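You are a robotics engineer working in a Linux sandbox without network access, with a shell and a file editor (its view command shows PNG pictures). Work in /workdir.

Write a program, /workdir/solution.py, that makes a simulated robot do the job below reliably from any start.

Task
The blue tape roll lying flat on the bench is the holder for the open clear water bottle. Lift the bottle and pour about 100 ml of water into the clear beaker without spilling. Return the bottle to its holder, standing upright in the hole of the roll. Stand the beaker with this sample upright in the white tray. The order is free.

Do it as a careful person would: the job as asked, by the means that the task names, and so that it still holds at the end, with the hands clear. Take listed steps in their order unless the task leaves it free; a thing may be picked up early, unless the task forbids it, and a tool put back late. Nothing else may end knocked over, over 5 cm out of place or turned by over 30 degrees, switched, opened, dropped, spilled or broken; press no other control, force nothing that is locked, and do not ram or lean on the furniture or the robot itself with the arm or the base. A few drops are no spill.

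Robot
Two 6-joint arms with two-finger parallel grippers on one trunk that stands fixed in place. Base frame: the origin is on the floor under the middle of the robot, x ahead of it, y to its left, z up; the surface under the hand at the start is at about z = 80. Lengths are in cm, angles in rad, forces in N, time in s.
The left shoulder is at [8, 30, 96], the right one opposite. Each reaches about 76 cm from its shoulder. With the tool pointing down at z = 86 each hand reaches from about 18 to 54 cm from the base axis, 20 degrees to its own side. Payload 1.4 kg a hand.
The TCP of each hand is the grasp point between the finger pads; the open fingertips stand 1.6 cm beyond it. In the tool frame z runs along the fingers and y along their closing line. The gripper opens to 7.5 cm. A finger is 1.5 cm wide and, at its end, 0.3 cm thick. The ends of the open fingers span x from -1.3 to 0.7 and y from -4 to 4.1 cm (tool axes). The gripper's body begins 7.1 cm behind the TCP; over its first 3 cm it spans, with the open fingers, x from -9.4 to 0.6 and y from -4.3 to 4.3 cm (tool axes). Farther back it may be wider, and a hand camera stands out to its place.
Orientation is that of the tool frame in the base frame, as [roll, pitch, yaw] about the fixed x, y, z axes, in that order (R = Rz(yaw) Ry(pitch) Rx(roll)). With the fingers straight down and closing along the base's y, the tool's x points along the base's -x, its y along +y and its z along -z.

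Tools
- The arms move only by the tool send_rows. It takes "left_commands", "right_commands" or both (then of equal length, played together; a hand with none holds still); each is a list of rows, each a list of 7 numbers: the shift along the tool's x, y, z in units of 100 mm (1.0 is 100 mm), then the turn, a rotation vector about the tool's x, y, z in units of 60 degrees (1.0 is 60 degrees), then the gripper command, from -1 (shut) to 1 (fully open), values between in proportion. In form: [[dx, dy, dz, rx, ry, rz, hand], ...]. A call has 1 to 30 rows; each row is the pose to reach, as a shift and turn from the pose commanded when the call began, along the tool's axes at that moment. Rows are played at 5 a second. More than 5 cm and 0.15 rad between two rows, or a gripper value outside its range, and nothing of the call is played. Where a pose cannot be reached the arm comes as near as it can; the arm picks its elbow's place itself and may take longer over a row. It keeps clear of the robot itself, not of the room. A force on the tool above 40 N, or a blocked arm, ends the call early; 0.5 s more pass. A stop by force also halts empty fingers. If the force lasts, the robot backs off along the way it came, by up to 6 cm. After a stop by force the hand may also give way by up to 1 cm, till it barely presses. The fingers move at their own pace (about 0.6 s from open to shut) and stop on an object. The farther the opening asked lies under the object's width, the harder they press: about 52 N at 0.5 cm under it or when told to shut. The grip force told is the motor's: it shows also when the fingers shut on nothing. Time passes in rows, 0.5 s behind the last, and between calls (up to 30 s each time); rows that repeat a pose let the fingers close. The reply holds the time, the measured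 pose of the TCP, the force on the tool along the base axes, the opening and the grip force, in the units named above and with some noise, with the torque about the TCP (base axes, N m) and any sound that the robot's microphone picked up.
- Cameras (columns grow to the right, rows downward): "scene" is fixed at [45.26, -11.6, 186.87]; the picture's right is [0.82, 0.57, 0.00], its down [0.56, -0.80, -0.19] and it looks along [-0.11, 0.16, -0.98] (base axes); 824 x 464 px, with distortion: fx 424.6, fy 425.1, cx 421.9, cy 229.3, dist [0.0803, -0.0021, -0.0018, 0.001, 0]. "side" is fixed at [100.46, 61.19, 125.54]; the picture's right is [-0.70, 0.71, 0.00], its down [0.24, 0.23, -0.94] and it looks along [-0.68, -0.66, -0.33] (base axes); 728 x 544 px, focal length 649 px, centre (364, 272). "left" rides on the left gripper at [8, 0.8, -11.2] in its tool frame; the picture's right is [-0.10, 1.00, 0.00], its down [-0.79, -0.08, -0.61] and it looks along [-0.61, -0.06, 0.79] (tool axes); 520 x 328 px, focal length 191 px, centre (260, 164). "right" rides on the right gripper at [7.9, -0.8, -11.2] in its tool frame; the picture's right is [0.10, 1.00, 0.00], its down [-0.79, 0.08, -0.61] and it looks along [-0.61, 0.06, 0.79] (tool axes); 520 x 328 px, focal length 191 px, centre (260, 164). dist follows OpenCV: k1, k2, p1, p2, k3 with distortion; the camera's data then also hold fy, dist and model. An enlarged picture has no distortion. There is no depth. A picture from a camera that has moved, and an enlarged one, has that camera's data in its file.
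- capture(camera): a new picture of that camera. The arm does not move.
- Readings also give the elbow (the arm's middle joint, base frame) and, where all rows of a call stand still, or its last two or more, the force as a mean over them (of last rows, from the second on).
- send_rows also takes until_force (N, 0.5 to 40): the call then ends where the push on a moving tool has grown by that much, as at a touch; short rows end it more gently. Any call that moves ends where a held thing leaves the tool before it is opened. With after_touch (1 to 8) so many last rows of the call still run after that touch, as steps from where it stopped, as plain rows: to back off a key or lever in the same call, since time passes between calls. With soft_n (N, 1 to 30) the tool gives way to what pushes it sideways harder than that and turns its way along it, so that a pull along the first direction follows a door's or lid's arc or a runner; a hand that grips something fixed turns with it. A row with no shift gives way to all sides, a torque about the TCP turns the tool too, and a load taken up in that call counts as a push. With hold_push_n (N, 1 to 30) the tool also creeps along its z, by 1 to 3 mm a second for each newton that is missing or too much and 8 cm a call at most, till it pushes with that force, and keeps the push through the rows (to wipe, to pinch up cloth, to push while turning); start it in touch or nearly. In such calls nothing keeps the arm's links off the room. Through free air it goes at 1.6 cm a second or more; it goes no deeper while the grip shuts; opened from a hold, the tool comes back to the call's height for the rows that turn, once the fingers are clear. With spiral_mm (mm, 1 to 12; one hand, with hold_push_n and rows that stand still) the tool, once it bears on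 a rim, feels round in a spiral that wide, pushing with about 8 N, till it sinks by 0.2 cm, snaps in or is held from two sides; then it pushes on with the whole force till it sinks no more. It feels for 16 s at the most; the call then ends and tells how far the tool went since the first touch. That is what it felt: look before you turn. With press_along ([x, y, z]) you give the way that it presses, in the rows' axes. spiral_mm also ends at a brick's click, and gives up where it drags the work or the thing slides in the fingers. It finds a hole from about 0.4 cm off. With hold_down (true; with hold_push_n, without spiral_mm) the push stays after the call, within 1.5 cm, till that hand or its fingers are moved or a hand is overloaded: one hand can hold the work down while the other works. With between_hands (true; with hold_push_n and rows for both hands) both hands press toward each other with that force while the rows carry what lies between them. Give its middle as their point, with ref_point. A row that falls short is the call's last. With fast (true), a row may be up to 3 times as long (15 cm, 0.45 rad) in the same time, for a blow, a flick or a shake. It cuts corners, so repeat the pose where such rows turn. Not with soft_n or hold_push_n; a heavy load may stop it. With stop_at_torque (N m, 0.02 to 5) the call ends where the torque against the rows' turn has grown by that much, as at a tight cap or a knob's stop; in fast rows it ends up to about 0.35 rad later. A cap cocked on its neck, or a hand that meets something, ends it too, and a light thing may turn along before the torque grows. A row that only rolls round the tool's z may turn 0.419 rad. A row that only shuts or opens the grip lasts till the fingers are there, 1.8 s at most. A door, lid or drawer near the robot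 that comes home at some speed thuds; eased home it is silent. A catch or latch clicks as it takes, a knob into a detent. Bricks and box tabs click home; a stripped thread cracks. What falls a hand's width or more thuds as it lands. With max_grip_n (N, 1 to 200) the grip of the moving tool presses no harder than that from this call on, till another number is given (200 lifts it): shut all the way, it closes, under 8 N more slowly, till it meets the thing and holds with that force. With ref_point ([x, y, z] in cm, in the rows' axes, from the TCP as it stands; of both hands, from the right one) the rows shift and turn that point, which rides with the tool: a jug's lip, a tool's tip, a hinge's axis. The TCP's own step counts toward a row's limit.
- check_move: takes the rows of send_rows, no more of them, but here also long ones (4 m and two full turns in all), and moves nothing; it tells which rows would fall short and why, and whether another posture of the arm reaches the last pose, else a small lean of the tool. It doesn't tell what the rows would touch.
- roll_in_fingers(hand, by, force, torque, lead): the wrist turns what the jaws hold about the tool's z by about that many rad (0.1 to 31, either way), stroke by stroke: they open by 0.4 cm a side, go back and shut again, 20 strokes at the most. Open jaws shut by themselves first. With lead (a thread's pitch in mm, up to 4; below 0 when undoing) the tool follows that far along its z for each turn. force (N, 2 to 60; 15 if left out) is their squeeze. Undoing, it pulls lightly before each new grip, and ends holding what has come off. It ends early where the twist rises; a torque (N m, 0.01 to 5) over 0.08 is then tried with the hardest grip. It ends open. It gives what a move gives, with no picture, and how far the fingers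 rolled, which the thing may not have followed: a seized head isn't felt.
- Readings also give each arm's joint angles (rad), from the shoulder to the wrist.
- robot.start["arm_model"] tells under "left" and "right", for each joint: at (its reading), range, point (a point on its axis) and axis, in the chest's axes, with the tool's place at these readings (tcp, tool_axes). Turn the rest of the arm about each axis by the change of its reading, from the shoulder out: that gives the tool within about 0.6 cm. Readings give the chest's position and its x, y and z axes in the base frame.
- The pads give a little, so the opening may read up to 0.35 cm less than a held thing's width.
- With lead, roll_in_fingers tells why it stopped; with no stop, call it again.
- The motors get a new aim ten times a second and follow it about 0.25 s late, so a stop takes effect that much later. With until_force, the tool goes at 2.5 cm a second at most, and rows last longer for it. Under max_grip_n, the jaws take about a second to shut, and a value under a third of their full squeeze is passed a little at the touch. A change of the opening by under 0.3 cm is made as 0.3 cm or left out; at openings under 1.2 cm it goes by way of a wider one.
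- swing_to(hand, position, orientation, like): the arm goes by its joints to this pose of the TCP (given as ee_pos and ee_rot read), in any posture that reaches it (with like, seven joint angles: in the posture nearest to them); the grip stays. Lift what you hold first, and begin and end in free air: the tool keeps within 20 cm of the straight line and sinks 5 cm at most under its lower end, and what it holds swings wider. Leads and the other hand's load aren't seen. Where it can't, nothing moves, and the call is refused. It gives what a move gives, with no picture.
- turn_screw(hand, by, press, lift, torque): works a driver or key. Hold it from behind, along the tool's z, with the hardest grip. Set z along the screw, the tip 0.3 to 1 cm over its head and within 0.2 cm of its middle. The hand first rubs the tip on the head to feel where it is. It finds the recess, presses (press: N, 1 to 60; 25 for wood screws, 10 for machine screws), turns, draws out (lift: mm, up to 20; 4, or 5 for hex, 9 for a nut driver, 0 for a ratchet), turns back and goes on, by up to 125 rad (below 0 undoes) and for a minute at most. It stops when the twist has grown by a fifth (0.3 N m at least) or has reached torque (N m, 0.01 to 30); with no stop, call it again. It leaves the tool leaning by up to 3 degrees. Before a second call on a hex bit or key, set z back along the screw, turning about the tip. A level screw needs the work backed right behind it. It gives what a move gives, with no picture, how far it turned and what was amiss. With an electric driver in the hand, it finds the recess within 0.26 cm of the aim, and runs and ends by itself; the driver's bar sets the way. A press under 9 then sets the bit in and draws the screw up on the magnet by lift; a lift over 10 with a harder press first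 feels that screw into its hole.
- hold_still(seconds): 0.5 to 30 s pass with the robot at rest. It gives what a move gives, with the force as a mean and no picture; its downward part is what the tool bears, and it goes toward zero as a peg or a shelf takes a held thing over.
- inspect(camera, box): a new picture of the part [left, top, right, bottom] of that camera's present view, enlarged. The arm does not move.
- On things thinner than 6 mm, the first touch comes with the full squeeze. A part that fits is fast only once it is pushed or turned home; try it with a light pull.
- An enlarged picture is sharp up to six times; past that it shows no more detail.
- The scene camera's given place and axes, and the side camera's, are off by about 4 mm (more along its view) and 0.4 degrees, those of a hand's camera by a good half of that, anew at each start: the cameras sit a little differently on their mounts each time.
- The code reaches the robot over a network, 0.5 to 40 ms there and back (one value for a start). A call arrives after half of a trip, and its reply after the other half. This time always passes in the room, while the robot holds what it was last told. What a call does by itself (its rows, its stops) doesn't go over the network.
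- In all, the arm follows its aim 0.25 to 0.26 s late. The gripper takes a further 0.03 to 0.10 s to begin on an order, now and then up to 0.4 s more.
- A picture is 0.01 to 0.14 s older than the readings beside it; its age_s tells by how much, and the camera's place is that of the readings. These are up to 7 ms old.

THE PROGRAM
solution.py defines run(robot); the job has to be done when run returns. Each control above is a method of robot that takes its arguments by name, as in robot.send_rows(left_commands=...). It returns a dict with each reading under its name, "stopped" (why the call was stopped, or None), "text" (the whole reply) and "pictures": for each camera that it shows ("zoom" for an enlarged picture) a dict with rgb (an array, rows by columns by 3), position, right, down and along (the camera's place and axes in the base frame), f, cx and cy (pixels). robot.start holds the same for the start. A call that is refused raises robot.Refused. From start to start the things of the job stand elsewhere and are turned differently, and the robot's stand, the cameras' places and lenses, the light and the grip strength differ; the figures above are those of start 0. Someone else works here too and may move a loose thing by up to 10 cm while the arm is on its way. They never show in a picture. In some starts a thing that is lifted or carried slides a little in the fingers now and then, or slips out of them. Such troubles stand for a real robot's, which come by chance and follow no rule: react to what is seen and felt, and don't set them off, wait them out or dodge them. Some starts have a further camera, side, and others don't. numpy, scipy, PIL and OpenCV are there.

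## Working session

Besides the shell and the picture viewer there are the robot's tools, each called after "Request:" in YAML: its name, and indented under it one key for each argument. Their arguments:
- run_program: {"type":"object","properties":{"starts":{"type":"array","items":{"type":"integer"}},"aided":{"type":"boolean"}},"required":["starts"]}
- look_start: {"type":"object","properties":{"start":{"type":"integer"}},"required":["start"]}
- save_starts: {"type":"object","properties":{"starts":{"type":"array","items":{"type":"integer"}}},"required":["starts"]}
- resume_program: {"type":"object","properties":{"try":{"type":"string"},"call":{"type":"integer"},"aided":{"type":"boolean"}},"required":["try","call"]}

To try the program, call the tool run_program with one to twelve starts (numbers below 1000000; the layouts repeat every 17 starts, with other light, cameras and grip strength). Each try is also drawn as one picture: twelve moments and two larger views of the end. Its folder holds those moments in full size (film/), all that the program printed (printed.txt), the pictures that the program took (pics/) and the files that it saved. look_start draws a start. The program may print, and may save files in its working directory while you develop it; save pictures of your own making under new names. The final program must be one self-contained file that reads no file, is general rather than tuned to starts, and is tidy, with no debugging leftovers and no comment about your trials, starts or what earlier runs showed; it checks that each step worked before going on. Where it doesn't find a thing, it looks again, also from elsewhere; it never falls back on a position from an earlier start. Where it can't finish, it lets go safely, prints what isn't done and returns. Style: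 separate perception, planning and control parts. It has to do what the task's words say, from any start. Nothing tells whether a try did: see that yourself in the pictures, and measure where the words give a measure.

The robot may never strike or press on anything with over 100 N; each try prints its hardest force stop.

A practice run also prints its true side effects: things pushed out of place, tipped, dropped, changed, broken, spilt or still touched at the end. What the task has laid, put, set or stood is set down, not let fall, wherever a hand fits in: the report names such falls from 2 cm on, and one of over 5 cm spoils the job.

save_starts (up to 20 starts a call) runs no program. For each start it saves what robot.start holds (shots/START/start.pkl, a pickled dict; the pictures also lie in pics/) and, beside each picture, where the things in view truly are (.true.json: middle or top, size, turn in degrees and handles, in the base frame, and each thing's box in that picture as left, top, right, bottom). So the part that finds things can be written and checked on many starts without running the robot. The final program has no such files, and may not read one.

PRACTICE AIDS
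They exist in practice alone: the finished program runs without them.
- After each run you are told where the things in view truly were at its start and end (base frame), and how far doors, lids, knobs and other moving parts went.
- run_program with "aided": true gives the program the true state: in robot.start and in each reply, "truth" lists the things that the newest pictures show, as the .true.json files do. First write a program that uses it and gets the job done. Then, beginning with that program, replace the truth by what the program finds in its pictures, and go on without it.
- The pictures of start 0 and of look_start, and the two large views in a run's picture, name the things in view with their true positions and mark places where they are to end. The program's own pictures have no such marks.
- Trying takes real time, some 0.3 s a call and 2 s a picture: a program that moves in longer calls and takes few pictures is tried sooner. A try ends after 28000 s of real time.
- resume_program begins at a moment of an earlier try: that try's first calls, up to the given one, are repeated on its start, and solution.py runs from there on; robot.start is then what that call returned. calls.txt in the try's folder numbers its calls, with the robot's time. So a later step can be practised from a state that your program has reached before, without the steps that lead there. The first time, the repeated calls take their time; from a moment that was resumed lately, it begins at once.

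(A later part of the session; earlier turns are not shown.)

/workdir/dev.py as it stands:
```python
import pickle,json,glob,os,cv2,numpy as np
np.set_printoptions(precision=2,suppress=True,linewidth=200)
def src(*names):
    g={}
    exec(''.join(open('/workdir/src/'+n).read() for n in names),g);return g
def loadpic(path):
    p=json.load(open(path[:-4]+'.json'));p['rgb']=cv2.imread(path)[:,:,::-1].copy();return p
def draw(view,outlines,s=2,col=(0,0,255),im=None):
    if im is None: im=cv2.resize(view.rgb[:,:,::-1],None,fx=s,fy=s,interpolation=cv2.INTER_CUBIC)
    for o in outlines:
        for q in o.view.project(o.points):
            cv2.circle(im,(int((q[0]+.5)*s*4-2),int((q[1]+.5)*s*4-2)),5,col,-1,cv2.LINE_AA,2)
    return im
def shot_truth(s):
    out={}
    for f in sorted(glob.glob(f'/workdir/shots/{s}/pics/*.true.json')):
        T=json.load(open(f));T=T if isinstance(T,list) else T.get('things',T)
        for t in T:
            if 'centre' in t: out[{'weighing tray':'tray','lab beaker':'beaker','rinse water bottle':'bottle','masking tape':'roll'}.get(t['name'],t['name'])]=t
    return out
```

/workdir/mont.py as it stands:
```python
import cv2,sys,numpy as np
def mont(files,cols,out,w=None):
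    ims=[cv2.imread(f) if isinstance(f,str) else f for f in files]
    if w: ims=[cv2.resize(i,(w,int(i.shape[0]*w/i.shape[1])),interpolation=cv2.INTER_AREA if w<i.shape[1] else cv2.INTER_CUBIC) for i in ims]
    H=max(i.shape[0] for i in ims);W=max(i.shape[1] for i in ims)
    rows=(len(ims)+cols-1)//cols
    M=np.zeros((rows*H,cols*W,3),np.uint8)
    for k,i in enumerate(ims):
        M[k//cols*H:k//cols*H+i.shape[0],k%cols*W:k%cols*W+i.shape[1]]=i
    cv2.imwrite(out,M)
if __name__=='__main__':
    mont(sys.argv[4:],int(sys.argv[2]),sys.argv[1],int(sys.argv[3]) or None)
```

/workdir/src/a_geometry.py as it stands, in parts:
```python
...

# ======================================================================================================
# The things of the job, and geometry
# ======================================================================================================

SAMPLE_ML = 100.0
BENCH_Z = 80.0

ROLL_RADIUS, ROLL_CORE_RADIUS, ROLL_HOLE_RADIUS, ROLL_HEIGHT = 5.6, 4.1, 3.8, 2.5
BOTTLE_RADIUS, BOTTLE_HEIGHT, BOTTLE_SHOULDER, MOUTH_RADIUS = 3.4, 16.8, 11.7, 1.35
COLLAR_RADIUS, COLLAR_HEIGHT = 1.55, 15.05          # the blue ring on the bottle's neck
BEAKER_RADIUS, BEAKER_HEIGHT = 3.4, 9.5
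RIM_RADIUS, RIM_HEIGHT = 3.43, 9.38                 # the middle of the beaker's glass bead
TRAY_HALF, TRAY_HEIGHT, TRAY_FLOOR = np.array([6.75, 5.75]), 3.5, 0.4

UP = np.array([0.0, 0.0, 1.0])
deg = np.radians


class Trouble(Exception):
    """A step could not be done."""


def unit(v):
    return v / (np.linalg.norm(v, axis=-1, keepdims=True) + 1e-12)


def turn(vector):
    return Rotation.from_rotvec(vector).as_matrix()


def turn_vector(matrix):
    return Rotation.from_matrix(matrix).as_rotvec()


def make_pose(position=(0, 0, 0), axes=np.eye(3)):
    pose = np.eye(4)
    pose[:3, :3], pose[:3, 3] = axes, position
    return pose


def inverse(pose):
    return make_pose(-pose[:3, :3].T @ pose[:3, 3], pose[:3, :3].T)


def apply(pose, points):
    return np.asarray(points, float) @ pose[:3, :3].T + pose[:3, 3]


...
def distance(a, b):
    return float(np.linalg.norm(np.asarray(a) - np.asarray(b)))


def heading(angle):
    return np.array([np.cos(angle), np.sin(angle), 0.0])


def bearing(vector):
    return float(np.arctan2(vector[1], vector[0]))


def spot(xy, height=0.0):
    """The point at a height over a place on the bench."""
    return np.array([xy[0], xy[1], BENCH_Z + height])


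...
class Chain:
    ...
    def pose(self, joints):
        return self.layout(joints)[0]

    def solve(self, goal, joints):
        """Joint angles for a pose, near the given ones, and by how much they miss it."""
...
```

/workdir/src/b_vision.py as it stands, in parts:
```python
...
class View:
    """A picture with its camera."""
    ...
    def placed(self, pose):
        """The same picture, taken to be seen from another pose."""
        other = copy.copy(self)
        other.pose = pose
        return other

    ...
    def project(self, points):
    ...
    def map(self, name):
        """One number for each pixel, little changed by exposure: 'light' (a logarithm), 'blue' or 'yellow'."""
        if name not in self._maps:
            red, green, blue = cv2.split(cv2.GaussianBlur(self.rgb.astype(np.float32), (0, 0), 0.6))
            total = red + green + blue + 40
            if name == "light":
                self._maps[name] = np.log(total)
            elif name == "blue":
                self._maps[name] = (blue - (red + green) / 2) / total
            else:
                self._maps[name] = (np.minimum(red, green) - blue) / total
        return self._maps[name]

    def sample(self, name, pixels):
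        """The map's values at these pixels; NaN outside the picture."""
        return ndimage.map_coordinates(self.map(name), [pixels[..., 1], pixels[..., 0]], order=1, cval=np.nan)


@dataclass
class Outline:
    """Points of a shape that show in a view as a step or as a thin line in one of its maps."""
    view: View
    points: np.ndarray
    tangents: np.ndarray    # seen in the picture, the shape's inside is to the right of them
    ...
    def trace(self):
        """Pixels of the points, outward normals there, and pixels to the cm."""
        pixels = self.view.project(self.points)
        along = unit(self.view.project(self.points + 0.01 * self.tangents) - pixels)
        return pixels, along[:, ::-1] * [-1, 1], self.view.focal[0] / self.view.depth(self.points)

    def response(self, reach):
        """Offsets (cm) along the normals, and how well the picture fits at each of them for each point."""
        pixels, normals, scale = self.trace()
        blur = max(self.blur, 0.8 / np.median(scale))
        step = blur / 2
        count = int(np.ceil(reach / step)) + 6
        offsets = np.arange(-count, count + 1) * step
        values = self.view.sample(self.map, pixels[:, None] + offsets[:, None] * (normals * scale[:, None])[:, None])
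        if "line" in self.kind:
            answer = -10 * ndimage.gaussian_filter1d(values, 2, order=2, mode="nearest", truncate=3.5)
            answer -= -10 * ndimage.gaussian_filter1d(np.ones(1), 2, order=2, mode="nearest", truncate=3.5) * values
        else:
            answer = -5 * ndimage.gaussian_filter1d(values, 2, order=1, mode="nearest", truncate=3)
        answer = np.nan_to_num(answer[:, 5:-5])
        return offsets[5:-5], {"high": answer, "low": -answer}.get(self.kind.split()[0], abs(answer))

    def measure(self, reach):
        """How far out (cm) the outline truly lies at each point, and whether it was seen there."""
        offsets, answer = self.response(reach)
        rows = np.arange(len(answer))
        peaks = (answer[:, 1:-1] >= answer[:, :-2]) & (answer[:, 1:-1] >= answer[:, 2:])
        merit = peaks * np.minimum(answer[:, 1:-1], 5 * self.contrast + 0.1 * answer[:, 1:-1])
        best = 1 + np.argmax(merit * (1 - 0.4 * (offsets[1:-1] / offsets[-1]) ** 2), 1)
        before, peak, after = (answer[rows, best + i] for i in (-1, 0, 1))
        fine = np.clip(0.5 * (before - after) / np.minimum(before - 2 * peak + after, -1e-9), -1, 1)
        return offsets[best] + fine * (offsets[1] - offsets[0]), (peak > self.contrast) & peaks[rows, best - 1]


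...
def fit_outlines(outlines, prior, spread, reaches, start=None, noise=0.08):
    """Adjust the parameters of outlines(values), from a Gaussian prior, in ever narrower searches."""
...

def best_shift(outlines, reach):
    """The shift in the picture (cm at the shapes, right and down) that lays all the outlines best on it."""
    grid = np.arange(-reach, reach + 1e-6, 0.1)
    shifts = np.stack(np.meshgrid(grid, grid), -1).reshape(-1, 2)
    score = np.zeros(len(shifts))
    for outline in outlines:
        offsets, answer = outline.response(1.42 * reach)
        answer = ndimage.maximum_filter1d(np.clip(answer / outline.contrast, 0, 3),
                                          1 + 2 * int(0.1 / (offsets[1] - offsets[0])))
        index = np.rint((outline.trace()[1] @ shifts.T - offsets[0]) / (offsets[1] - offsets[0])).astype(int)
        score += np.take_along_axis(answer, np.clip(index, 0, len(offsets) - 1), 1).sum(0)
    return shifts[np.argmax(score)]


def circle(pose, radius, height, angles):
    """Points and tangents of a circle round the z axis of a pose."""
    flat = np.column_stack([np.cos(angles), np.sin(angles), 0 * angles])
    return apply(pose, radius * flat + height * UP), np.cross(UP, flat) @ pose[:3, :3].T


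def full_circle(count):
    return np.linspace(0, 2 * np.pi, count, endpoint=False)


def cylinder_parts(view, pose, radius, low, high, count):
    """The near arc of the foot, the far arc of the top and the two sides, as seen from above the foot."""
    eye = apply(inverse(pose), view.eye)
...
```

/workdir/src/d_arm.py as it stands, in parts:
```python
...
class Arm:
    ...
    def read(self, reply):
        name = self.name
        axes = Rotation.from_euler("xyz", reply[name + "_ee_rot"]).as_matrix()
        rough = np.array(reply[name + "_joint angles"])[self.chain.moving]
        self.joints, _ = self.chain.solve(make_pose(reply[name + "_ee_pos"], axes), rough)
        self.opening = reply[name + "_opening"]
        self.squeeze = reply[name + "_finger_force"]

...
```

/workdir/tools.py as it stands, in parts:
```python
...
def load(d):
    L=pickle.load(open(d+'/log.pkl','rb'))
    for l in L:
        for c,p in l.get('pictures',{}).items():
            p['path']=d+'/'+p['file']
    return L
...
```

View /workdir/v/a.png

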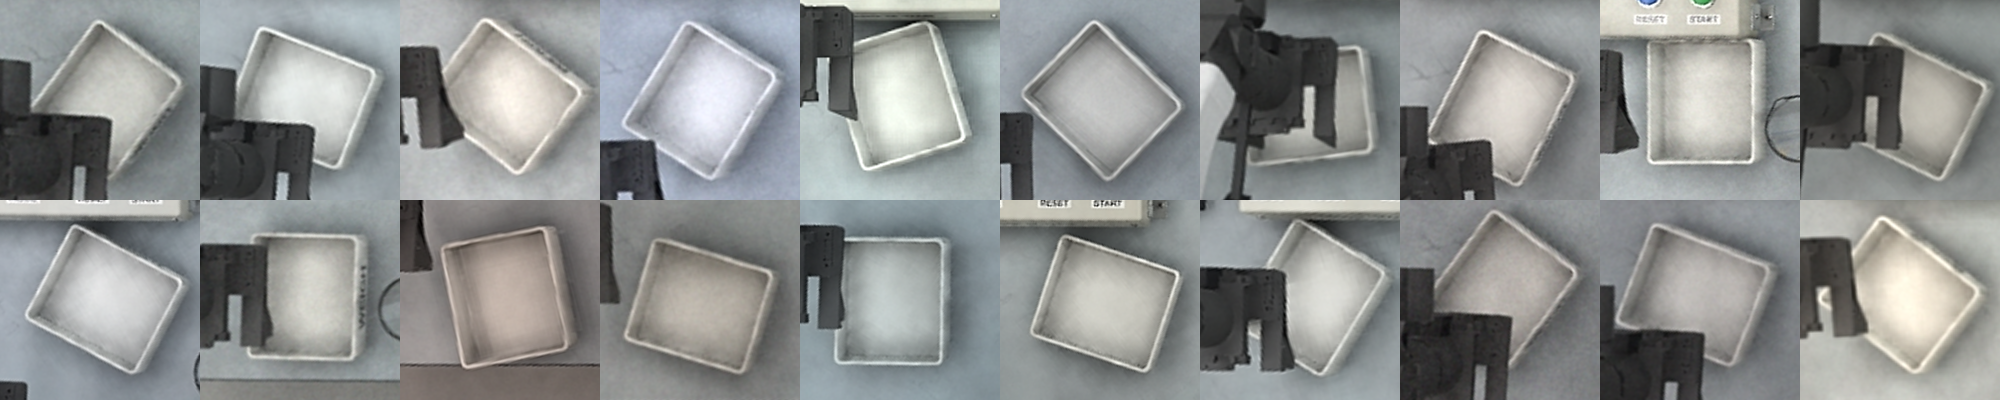

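```bash
cd /workdir && python3 - <<'E'
s=open('src/b_vision.py').read()
i=s.index('def best_shift');head=s[:i]
head=head.replace("""'light' (a logarithm), 'blue' or 'yellow'.""","""'light', 'white' (logarithms) or 'blue'.""")
head=head.replace("""                self._maps[name] = (np.minimum(red, green) - blue) / total""","""                self._maps[name] = np.log(np.minimum(np.minimum(red, green), blue) + 40)""")
head=head.replace('''        return ndimage.map_coordinates(self.map(name), [pixels[..., 1], pixels[..., 0]], order=1, cval=np.nan)
''','''        return ndimage.map_coordinates(self.map(name), [pixels[..., 1], pixels[..., 0]], order=1, cval=np.nan)

    def box_round(self, points):
        """The part of the picture that holds these points, for enlarging."""
        pixels = self.project(points)
        low = np.clip(pixels.min(0) - 3, 0, self.size - 30)
        return [int(v) for v in (*low, *np.clip(pixels.max(0) + 4, low + 30, self.size))]
''')
tail='''def best_shift(outlines, reach):
    """The shift in the picture (pixels) that lays the outlines best on it, within so many cm at the shapes."""
    grid = np.arange(-reach, reach + 1e-6, 0.08) * np.median(outlines[0].trace()[2])
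    shifts = np.stack(np.meshgrid(grid, grid), -1).reshape(-1, 2)
    score = np.zeros(len(shifts))
    for outline in outlines:
        _, normals, scale = outline.trace()
        offsets, answer = outline.response(1.42 * reach)
        step = offsets[1] - offsets[0]
        answer = ndimage.maximum_filter1d(np.clip(answer / outline.contrast, 0, 3), 1 + 2 * int(0.12 / step))
        index = np.rint((normals @ shifts.T / scale[:, None] - offsets[0]) / step).astype(int)
        score += np.take_along_axis(answer, np.clip(index, 0, len(offsets) - 1), 1).sum(0)
    return shifts[np.argmax(score)]


def locked_on(outlines, prior, spread, reach):
    """The likeliest parameters that bring the outlines to where they best match the picture by a plain shift."""
    def centre(values):
        return np.concatenate([o.view.project(o.points) for o in outlines(values)]).mean(0)

    values, goal = np.array(prior, float), centre(prior) + best_shift(outlines(prior), reach)
    for _ in range(3):
        slope = np.column_stack([(centre(values + 1e-4 * e) - centre(values)) / 1e-4 for e in np.eye(len(values))])
        values += spread @ slope.T @ np.linalg.solve(slope @ spread @ slope.T, goal - centre(values))
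    return values
'''
open('src/b_vision.py','w').write(head+tail)
open('src/c_things.py','w').write('''

# ======================================================================================================
# Perception: the things of the job
# ======================================================================================================

def circle(pose, radius, height, angles):
    """Points and tangents of a circle round the z axis of a pose."""
    flat = np.column_stack([np.cos(angles), np.sin(angles), 0 * angles])
    return apply(pose, radius * flat + height * UP), np.cross(UP, flat) @ pose[:3, :3].T


def full_circle(count):
    return np.linspace(0, 2 * np.pi, count, endpoint=False)


def cylinder_parts(view, pose, radius, low, high, count):
    """The near arc of the foot, the far arc of the top and the two sides, as seen from above the foot."""
    eye = apply(inverse(pose), view.eye)
    facing, half = bearing(eye), np.arccos(min(0.99, radius / max(np.hypot(*eye[:2]), 1e-6)))
    spread = np.linspace(-0.95, 0.95, count)
    parts = [circle(pose, radius, low, facing + half * spread),
             circle(pose, radius, high, facing + np.pi + (np.pi - half) * spread)]
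    heights = low + (high - low) * np.linspace(0.1, 0.9, max(4, int(3 * (high - low))))
    for side in (1, -1):
        points = apply(pose, radius * heading(facing + side * half) + heights[:, None] * UP)
        parts.append((points, np.tile(side * pose[:3, 2], (len(points), 1))))
    return parts


def joined(parts):
    return tuple(np.concatenate(part) for part in zip(*parts))


def roll_outlines(view, pose):
    core = circle(pose, ROLL_CORE_RADIUS, ROLL_HEIGHT, full_circle(48))
    outside = joined(cylinder_parts(view, pose, ROLL_RADIUS, 0, ROLL_HEIGHT, 32))
    return [Outline(view, *core, "blue", "low inside", 0.08), Outline(view, *outside, "blue", "high inside", 0.06)]


def collar_outlines(view, pose):
    collar = circle(pose, COLLAR_RADIUS, COLLAR_HEIGHT, full_circle(32))
    return [Outline(view, *collar, "blue", "high line", 0.025, 0.12)]


def bottle_body_outlines(view, pose):
    foot, _, *sides = cylinder_parts(view, pose, BOTTLE_RADIUS, 0, 7.0, 32)
    return [Outline(view, *part, "light", "step", 0.05) for part in (foot, joined(sides))]


def rim_outlines(view, pose):
    return [Outline(view, *circle(pose, RIM_RADIUS, RIM_HEIGHT, full_circle(64)), "light", "low line", 0.06, 0.09)]


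def beaker_outlines(view, pose):
    foot, _, *sides = cylinder_parts(view, pose, BEAKER_RADIUS, 0, BEAKER_HEIGHT, 32)
    return rim_outlines(view, pose) + [Outline(view, *part, "light", "step", 0.03) for part in (joined(sides), foot)]


def tray_outlines(view, pose):
    corners = np.array([[1, -1], [1, 1], [-1, 1], [-1, -1], [1, -1]]) * TRAY_HALF
    corners = apply(pose, np.column_stack([corners, [TRAY_HEIGHT] * 5]))
    shares = np.linspace(0.1, 0.9, 14)[:, None]
    edges = [(a + shares * (b - a), np.tile(unit(b - a), (len(shares), 1))) for a, b in zip(corners, corners[1:])]
    return [Outline(view, *joined(edges), "white", "high line", 0.05, 0.2)]


def finger_outlines(view):
    """The edges of the open fingers near their ends, for a view placed in the tool's frame."""
    inner = np.array([[0.24, 3.75, 1.5], [-0.12, 3.76, 1.5], [-0.4, 3.77, 1.5], [-0.68, 3.79, 1.5]])
    outer = np.array([[0.6, 4.16, 0.92], [0.6, 4.26, 0.37], [0.6, 4.4, -0.39], [0.6, 4.6, -1.31]])
    edge = np.vstack([inner[::-1], [[0.54, 3.98, 1.6]], outer])
    outlines = []
    for side in (1, -1):
        points = (edge * [1, side, 1])[::side]
        outlines.append(Outline(view, points, np.gradient(points, axis=0), "light", "low inside", 0.15))
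    return outlines


@dataclass
class Thing:
    """Something that stands on the bench. The first of its outlines is flat and shows from above."""
    name: str
    outlines: object        # (view, pose) -> list of Outline
    radius: float
    height: float
    turns: tuple = (0.0,)   # the headings to try
    pose: np.ndarray = None

    @property
    def foot(self):
        return self.pose[:3, 3]

    def hull(self, pose, margin):
        """Points that enclose it."""
        return np.vstack([circle(pose, self.radius + margin, height, full_circle(12))[0]
                          for height in (-margin / 2, self.height + margin / 2)])

    def guesses(self, view, count=3, cell=0.2):
        """The poses on the bench at which its flat outline matches a picture best."""
        model = self.outlines(view, make_pose(spot((0, 0))))[0]
        pad = int(self.radius / cell) + 2
        xs, ys = (np.arange(low - pad * cell, high + pad * cell, cell) for low, high in WORK_AREA)
        grid = np.stack(np.meshgrid(xs, ys, model.points[0, 2], indexing="ij"), -1)[:, :, 0]
        plan = view.sample(model.map, view.project(grid))
        blur = max(model.blur / cell, 1.0)
        plan = ndimage.gaussian_filter(plan, blur)
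        dx, dy = np.gradient(plan)
        (dxx, dxy), dyy = np.gradient(dx), np.gradient(dy, axis=1)
        answers = []
        for c, s, _ in map(heading, full_circle(72)):
            if "line" in model.kind:
                answer = -4 * blur ** 2 * (c * c * dxx + 2 * c * s * dxy + s * s * dyy)
            else:
                answer = -2.5 * blur * (c * dx + s * dy)
            answer = np.nan_to_num(answer if model.kind.startswith("high") else -answer)
            answers.append(np.clip(answer / model.contrast, -1, 1))
        rows, columns = len(xs) - 2 * pad, len(ys) - 2 * pad
        scores = np.zeros((len(self.turns), rows, columns), np.float32)
        for score, yaw in zip(scores, self.turns):
            for point, tangent in zip(model.points @ turn(yaw * UP).T, model.tangents):
                i, j = pad + np.rint(point[:2] / cell).astype(int)
                way = round((bearing(tangent) + yaw - np.pi / 2) / deg(5)) % 72
                score += answers[way][i:i + rows, j:j + columns] / len(model.points)
        best, poses = scores.max(0), []
        while len(poses) < count and best.max() > 0.3:
            i, j = np.unravel_index(np.argmax(best), best.shape)
            poses.append(make_pose(spot((xs[i + pad], ys[j + pad])), turn(self.turns[np.argmax(scores[:, i, j])] * UP)))
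            best[max(i - 10, 0):i + 11, max(j - 10, 0):j + 11] = 0
        return poses

    def refined(self, view, pose):
        """A rough pose made exact by an enlarged picture, and the share of the flat outline that shows there."""
        def moved(values):
            return make_pose(pose[:3, 3] + [*values[:2], 0], turn(values[2] * UP) @ pose[:3, :3])

        spread = np.diag([1.0, 1.0, 0.1 if len(self.turns) > 1 else 1e-4]) ** 2
        fit = fit_outlines(lambda values: self.outlines(view, moved(values)), np.zeros(3), spread,
                           [0.9, 0.6, 0.3, 0.2], noise=0.12)
        return moved(fit.values), fit.seen[0]
''')
a=open('src/a_geometry.py').read()
a=a.replace("BENCH_Z = 80.0\n","BENCH_Z = 80.0\nWORK_AREA = ((22.0, 74.0), (-45.0, 48.0))           # x and y: what the hands can reach of the bench\n")
open('src/a_geometry.py','w').write(a)
E
cat > t2.py <<'E'
from dev import *
import time
g=src('a_geometry.py','b_vision.py','c_things.py');globals().update(g)
TH={'roll':Thing('roll',roll_outlines,5.6,2.5),'bottle':Thing('bottle',collar_outlines,3.4,16.8),'beaker':Thing('beaker',rim_outlines,3.6,9.5),'tray':Thing('tray',tray_outlines,9.2,3.5,tuple(deg(np.arange(0,180,5))))}
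for s in range(20):
    st=pickle.load(open(f'shots/{s}/start.pkl','rb'));v=View(st['pictures']['scene']);T=shot_truth(s)
    line=f'{s:2d}'
    for k,t in TH.items():
        t0=time.time();G=t.guesses(v);dt=time.time()-t0
        R=[t.refined(v,p) for p in G]
        line+=f' | {k[:2]} '+' '.join((f"[{(p[:2,3]-T[k]['centre'][:2])[0]:+.1f} {(p[:2,3]-T[k]['centre'][:2])[1]:+.1f}]" if distance(p[:2,3],T[k]['centre'][:2])<2 else 'X')+f'{q:.2f}' for p,q in R)
    print(line,f'{dt:.1f}s')
E
python3 t2.py
```

```text
 0 | ro [-0.1 -0.3]0.15 X0.12 X0.15 | bo [+0.1 -0.3]0.69 X0.25 X0.22 | be [-0.3 -0.4]0.94 X0.27 X0.20 | tr X0.54 X0.62 X0.70 0.5s
 1 | ro [+0.1 +0.1]0.42 X0.19 X0.21 | bo [+0.2 +0.1]1.00 X0.19 X0.25 | be [+0.2 +0.3]0.95 X0.28 X0.23 | tr X0.48 X0.52 X0.41 0.4s
 2 | ro [+0.5 +0.1]0.40 X0.17 X0.21 | bo X0.56 [+0.3 +0.2]0.81 X0.44 | be [+0.4 +0.0]0.91 X0.38 X0.19 | tr X0.52 X0.45 X0.52 0.4s
 3 | ro [+0.0 +0.2]0.52 X0.21 X0.21 | bo [-0.0 +0.2]1.00 X0.19 X0.19 | be [-0.2 +0.1]0.92 X0.45 X0.34 | tr [-0.0 +0.1]0.91 X0.46 X0.41 0.4s
 4 | ro [+0.6 +0.3]0.65 X0.17 X0.19 | bo [+0.6 +0.2]1.00 X0.16 X0.19 | be [+0.5 +0.4]0.94 X0.28 X0.34 | tr [+0.4 +0.3]0.54 X0.46 X0.71 0.4s
 5 | ro [+0.2 -0.0]0.42 X0.23 X0.15 | bo [+0.2 -0.2]0.78 X0.16 X0.16 | be [+0.1 +0.1]0.97 X0.28 X0.20 | tr [-0.0 -0.2]0.91 X0.71 X0.45 0.5s
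 6 | ro [-0.9 -0.6]0.42 X0.17 X0.19 | bo [-0.7 -0.5]0.91 X0.44 X0.31 | be [-0.9 -0.4]0.97 X0.56 X0.33 | tr X0.50 X0.41 X0.41 0.4s
 7 | ro [-0.8 +0.2]0.56 X0.25 X0.17 | bo [-0.8 +0.3]0.66 X0.22 X0.25 | be [-0.7 +0.3]0.88 X0.20 X0.19 | tr X0.77 X0.41 X0.43 0.4s
 8 | ro [-0.1 +0.2]0.67 X0.21 X0.23 | bo X0.47 [-0.1 +0.3]0.97 X0.25 | be [-0.2 -0.1]0.94 X0.30 X0.36 | tr X0.57 X0.38 X0.38 0.4s
 9 | ro [-0.5 -1.0]0.33 X0.21 X0.23 | bo [-0.5 -1.0]1.00 X0.38 X0.19 | be [-0.7 -0.7]0.97 X0.84 X0.22 | tr X0.59 X0.45 X0.50 0.4s
10 | ro [-0.2 -0.3]0.75 X0.25 X0.19 | bo [-0.2 -0.4]1.00 X0.28 X0.19 | be [-0.1 -0.2]0.97 X0.22 X0.30 | tr [+0.1 -0.4]1.00 X0.54 X0.71 0.5s
11 | ro [-0.0 -0.0]0.44 X0.23 X0.23 | bo [+0.0 -0.1]1.00 X0.19 X0.28 | be [+0.4 -0.1]0.86 X0.36 X0.25 | tr X0.45 [+0.4 -0.4]0.75 X0.57 0.4s
12 | ro [+0.3 -0.6]0.67 X0.25 X0.21 | bo [+0.3 -0.5]1.00 X0.53 X0.19 | be [+0.5 -0.4]0.94 X0.27 X0.28 | tr [+0.3 -0.5]0.80 X0.75 X0.71 0.4s
13 | ro [-0.4 +0.5]0.58 X0.19 X0.08 | bo [-0.3 +0.4]0.56 X0.66 X0.19 | be [-0.5 +0.2]0.81 X0.69 X0.38 | tr [-0.6 +0.1]1.00 X0.48 X0.46 0.4s
14 | ro [-0.3 +1.1]0.65 X0.25 X0.23 | bo [-0.3 +1.0]1.00 [+1.5 -1.3]0.34 X0.28 | be [-0.3 +1.1]1.00 X0.31 X0.17 | tr X0.98 [-0.2 +1.1]0.66 X0.39 0.4s
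15 | ro [-0.5 -0.4]0.67 X0.23 X0.27 | bo [-0.5 -0.4]1.00 X0.00 X0.19 | be [-0.5 -0.3]1.00 X0.33 X0.31 | tr [-0.4 -0.5]1.00 X0.71 X0.48 0.4s
16 | ro [+0.2 -0.6]0.71 X0.21 X0.27 | bo [+0.2 -0.5]0.88 X0.53 [+1.4 +1.3]0.19 | be [+0.1 -0.8]0.77 X0.83 X0.23 | tr X0.59 X0.50 X0.71 0.5s
17 | ro [+0.9 -0.1]0.21 X0.19 X0.17 | bo [+0.8 -0.2]0.88 X0.00 X0.25 | be [+0.6 -0.0]0.97 X0.16 X0.34 | tr X0.75 X0.46 X0.46 0.4s
18 | ro [+0.5 +0.6]0.50 X0.21 X0.17 | bo [+0.5 +0.5]1.00 X0.19 X0.28 | be [+0.5 +0.8]0.94 X0.30 X0.22 | tr X0.52 [+0.7 +0.9]0.52 X0.54 0.5s
19 | ro [+0.6 +0.2]0.44 X0.25 X0.12 | bo X0.59 [+0.7 +0.4]0.66 X0.25 | be [+0.6 +0.2]0.91 X0.27 X0.25 | tr X0.57 X0.52 X0.54 0.5s
```

```bash
cd /workdir && python3 - <<'E'
s=open('src/b_vision.py').read()
s=s.replace("""                self._maps[name] = np.log(np.minimum(np.minimum(red, green), blue) + 40)""","""                least, most = np.min([red, green, blue], 0), np.max([red, green, blue], 0)
                self._maps[name] = np.log(np.maximum(2 * least - most, 0) + 60)""")
i=s.index('        if "line" in self.kind:');j=s.index('    def measure')
s=s[:i]+'''        fall = -5 * ndimage.gaussian_filter1d(values, 2, order=1, mode="nearest", truncate=3)[:, 5:-5]
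        ridge = 10 * np.diff(ndimage.gaussian_filter1d(-values, 2, mode="nearest", truncate=3), 2)[:, 4:-4]
        return offsets[5:-5], np.nan_to_num(self.match(fall, ridge))

    def match(self, fall, ridge):
        """How strongly it shows where the map falls outward by so much and stands out by so much."""
        polarity = {"high": np.positive, "low": np.negative}.get(self.kind.split()[0], np.abs)
        return polarity(ridge) - 0.7 * abs(fall) if "line" in self.kind else polarity(fall)

'''+s[j:]
open('src/b_vision.py','w').write(s)
s=open('src/c_things.py').read()
i=s.index('            if "line" in model.kind:');j=s.index('        rows, columns')
s=s[:i]+'''            answer = model.match(-2.5 * blur * (c * dx + s * dy),
                                 -3 * blur ** 2 * (c * c * dxx + 2 * c * s * dxy + s * s * dyy))
            answers.append(np.clip(np.nan_to_num(answer) / model.contrast, 0, 1))
'''+s[j:]
s=s.replace("return moved(fit.values), fit.seen[0]","return moved(fit.values), np.mean(fit.seen)").replace("and the share of the flat outline that shows there","and the share of its outlines that shows there")
s=s.replace("best.max() > 0.3","best.max() > 0.2")
open('src/c_things.py','w').write(s)
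E
python3 t2.py
```

```text
 0 | ro [-0.1 -0.3]0.55 X0.09 X0.10 | bo [+0.1 -0.3]0.69 X0.25 X0.16 | be [-0.3 -0.4]0.83 X0.22 X0.27 | tr [+0.1 -0.3]0.62 X0.36 X0.45 0.5s
 1 | ro [+0.1 +0.1]0.69 X0.09 X0.09 | bo [+0.2 +0.2]0.78 X0.12 X0.06 | be [+0.1 +0.3]0.94 X0.27 X0.17 | tr [+0.2 +0.1]0.68 X0.32 X0.41 0.5s
 2 | ro [+0.5 +0.1]0.63 X0.08 X0.08 | bo [+0.3 +0.2]0.75 X0.25 X0.19 | be [+0.4 +0.0]0.75 X0.23 X0.34 | tr [+0.5 -0.2]0.70 X0.29 X0.43 0.5s
 3 | ro [+0.0 +0.2]0.73 X0.10 X0.11 | bo [-0.0 +0.2]1.00 X0.09 X0.09 | be [-0.2 +0.0]0.80 X0.22 X0.27 | tr [-0.0 +0.1]0.86 X0.43 X0.48 0.5s
 4 | ro [+0.6 +0.3]0.79 X0.09 X0.10 | bo [+0.6 +0.2]1.00 X0.09 X0.09 | be [+0.5 +0.4]0.95 X0.36 X0.23 | tr [+0.5 +0.3]0.68 X0.50 X0.39 0.5s
 5 | ro [+0.2 -0.0]0.69 X0.12 X0.11 | bo [+0.2 -0.2]0.69 X0.12 X0.12 | be [+0.1 +0.1]0.97 X0.33 X0.30 | tr [-0.0 -0.2]0.96 X0.50 X0.48 0.5s
 6 | ro [-0.9 -0.6]0.68 X0.08 X0.09 | bo [-0.7 -0.5]0.72 X0.12 X0.25 | be [-0.9 -0.4]0.83 X0.47 X0.25 | tr X0.41 X0.39 X0.23 0.5s
 7 | ro [-0.8 +0.2]0.73 X0.12 X0.08 | bo [-0.8 +0.3]0.62 X0.09 X0.28 | be [-0.7 +0.3]0.73 X0.20 X0.20 | tr [-0.8 +0.0]0.77 X0.30 X0.30 0.5s
 8 | ro [-0.1 +0.2]0.79 X0.10 X0.11 | bo [-0.1 +0.3]0.78 X0.09 X0.09 | be [-0.2 -0.1]0.94 X0.31 X0.31 | tr [-0.1 -0.2]0.75 X0.21 X0.36 0.5s
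 9 | ro [-0.5 -1.0]0.65 X0.10 X0.12 | bo [-0.5 -1.0]1.00 X0.09 X0.09 | be [-0.7 -0.7]0.94 X0.52 X0.22 | tr [-0.8 -1.1]0.61 X0.30 X0.21 0.4s
10 | ro [-0.2 -0.3]0.77 X0.12 X0.11 | bo [-0.2 -0.4]1.00 X0.12 X0.09 | be [-0.1 -0.2]0.91 X0.50 X0.27 | tr [+0.1 -0.4]0.98 X0.50 X0.48 0.5s
11 | ro [-0.0 -0.0]0.62 X0.11 X0.11 | bo [+0.0 +0.0]0.62 X0.09 X0.09 | be [+0.3 -0.1]0.80 X0.31 X0.17 | tr [+0.4 -0.3]0.71 X0.62 X0.41 0.5s
12 | ro [+0.3 -0.6]0.79 X0.13 X0.10 | bo [+0.3 -0.5]1.00 X0.09 X0.09 | be [+0.5 -0.4]0.94 X0.22 X0.19 | tr [+0.3 -0.5]0.84 X0.43 X0.30 0.4s
13 | ro [-0.4 +0.5]0.66 X0.09 X0.06 | bo [-0.3 +0.5]0.53 X0.06 X0.09 | be [-0.5 +0.1]0.66 X0.41 X0.19 | tr [-0.6 +0.1]0.98 X0.38 X0.46 0.5s
14 | ro [-0.3 +1.1]0.82 X0.12 X0.11 | bo [-0.4 +1.0]1.00 X0.09 X0.09 | be [-0.3 +1.1]0.92 X0.53 X0.22 | tr [-0.1 +1.1]0.79 X0.45 X0.39 0.5s
15 | ro [-0.5 -0.4]0.82 X0.14 X0.11 | bo [-0.5 -0.4]1.00 X0.09 X0.12 | be [-0.5 -0.3]0.89 X0.19 X0.27 | tr [-0.4 -0.6]1.00 X0.46 X0.39 0.5s
16 | ro [+0.2 -0.6]0.83 X0.10 X0.14 | bo [+0.3 -0.5]0.66 X0.09 X0.09 | be [+0.2 -0.8]0.69 X0.59 X0.25 | tr [+0.3 -1.0]0.71 X0.30 X0.43 0.4s
17 | ro [+0.9 -0.1]0.57 X0.10 X0.08 | bo [+0.9 -0.2]0.81 X0.06 X0.12 | be [+0.7 -0.0]0.98 X0.23 X0.33 | tr [+1.2 +0.1]0.57 X0.27 X0.32 0.5s
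18 | ro [+0.5 +0.6]0.65 X0.10 X0.08 | bo [+0.4 +0.5]1.00 X0.09 X0.09 | be [+0.5 +0.8]0.78 X0.50 X0.25 | tr [+0.7 +0.9]0.55 X0.50 X0.46 0.5s
19 | ro [+0.6 +0.2]0.51 X0.12 X0.06 | bo [+0.7 +0.4]0.59 X0.28 X0.12 | be [+0.6 +0.2]0.80 X0.17 X0.17 | tr [+0.6 +0.1]0.73 X0.30 X0.38 0.5s
```

```bash
cd /workdir && cat > t3.py <<'E'
from dev import *
from mont import mont
g=src('a_geometry.py','b_vision.py','c_things.py');globals().update(g)
P='runs/007_start0/pics/';K=make_pose(spot((44.6,-1.1)))
ims=[];un=[]
for n in('097','094','090','033','074'):
    v=View(loadpic(P+n+'_zoom.png'))
    def W(x): return v.placed(make_pose(v.eye+x[:3],turn(x[3:])@v.pose[:3,:3]))
    ol=lambda x:beaker_outlines(W(x),K)
    S=np.diag([1,1,1,.05,.05,.05])**2
    x0=locked_on(lambda x:ol(x)[:2],np.zeros(6),S,3)
    f=fit_outlines(ol,np.zeros(6),S,[.8,.5,.3,.2,.15],start=x0);w=W(f.values)
    print(n,f.values[:3],np.degrees(f.values[3:]),np.array(f.seen),[np.round(np.median(o.measure(.25)[0]),2) for o in ol(f.values)])
    ims.append(draw(w,ol(f.values),1))
    fa=bearing(w.eye-K[:3,3]);H=np.arange(10,-.5,-1/40)
    row=[]
    for a0,sg,r in((fa,1,3.36),(fa+np.pi,-1,3.25)):
        A=a0+sg*np.linspace(-1.3,1.3,200)
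        pts=K[:3,3]+np.stack([r*np.cos(A)+0*H[:,None],r*np.sin(A)+0*H[:,None],H[:,None]+0*A],-1)
        q=w.project(pts).astype(np.float32);im=cv2.remap(w.rgb[:,:,::-1],q[...,0],q[...,1],cv2.INTER_CUBIC).copy()
        for h in range(11): cv2.line(im,(0,400-h*40),(8,400-h*40),(0,0,255),1)
        row.append(im)
    un.append(np.hstack(row))
mont(ims,3,'v/a.png');mont(un,5,'v/b.png')
E
python3 t3.py
```

```text
097 [ 0.12 -0.27  0.03] [ 2.98 -1.66 -0.08] [0.55 0.98 0.78] [np.float64(-0.02), np.float64(0.0), np.float64(-0.01)]
094 [ 0.08  0.01 -0.14] [ 2.5  -2.15  0.25] [0.5  0.93 0.62] [np.float64(-0.05), np.float64(0.01), np.float64(-0.08)]
090 [0.15 0.17 0.13] [ 3.4  -1.54  0.74] [0.59 0.73 0.94] [np.float64(0.03), np.float64(0.03), np.float64(-0.01)]
033 [ 0.15  0.09 -0.44] [ 1.79 -1.95  0.62] [0.39 0.98 0.41] [np.float64(-0.06), np.float64(0.02), np.float64(-0.09)]
074 [-0.12  0.56 -1.37] [ 0.18 -3.58  0.69] [0.39 0.77 0.53] [np.float64(-0.02), np.float64(0.03), np.float64(-0.05)]
```

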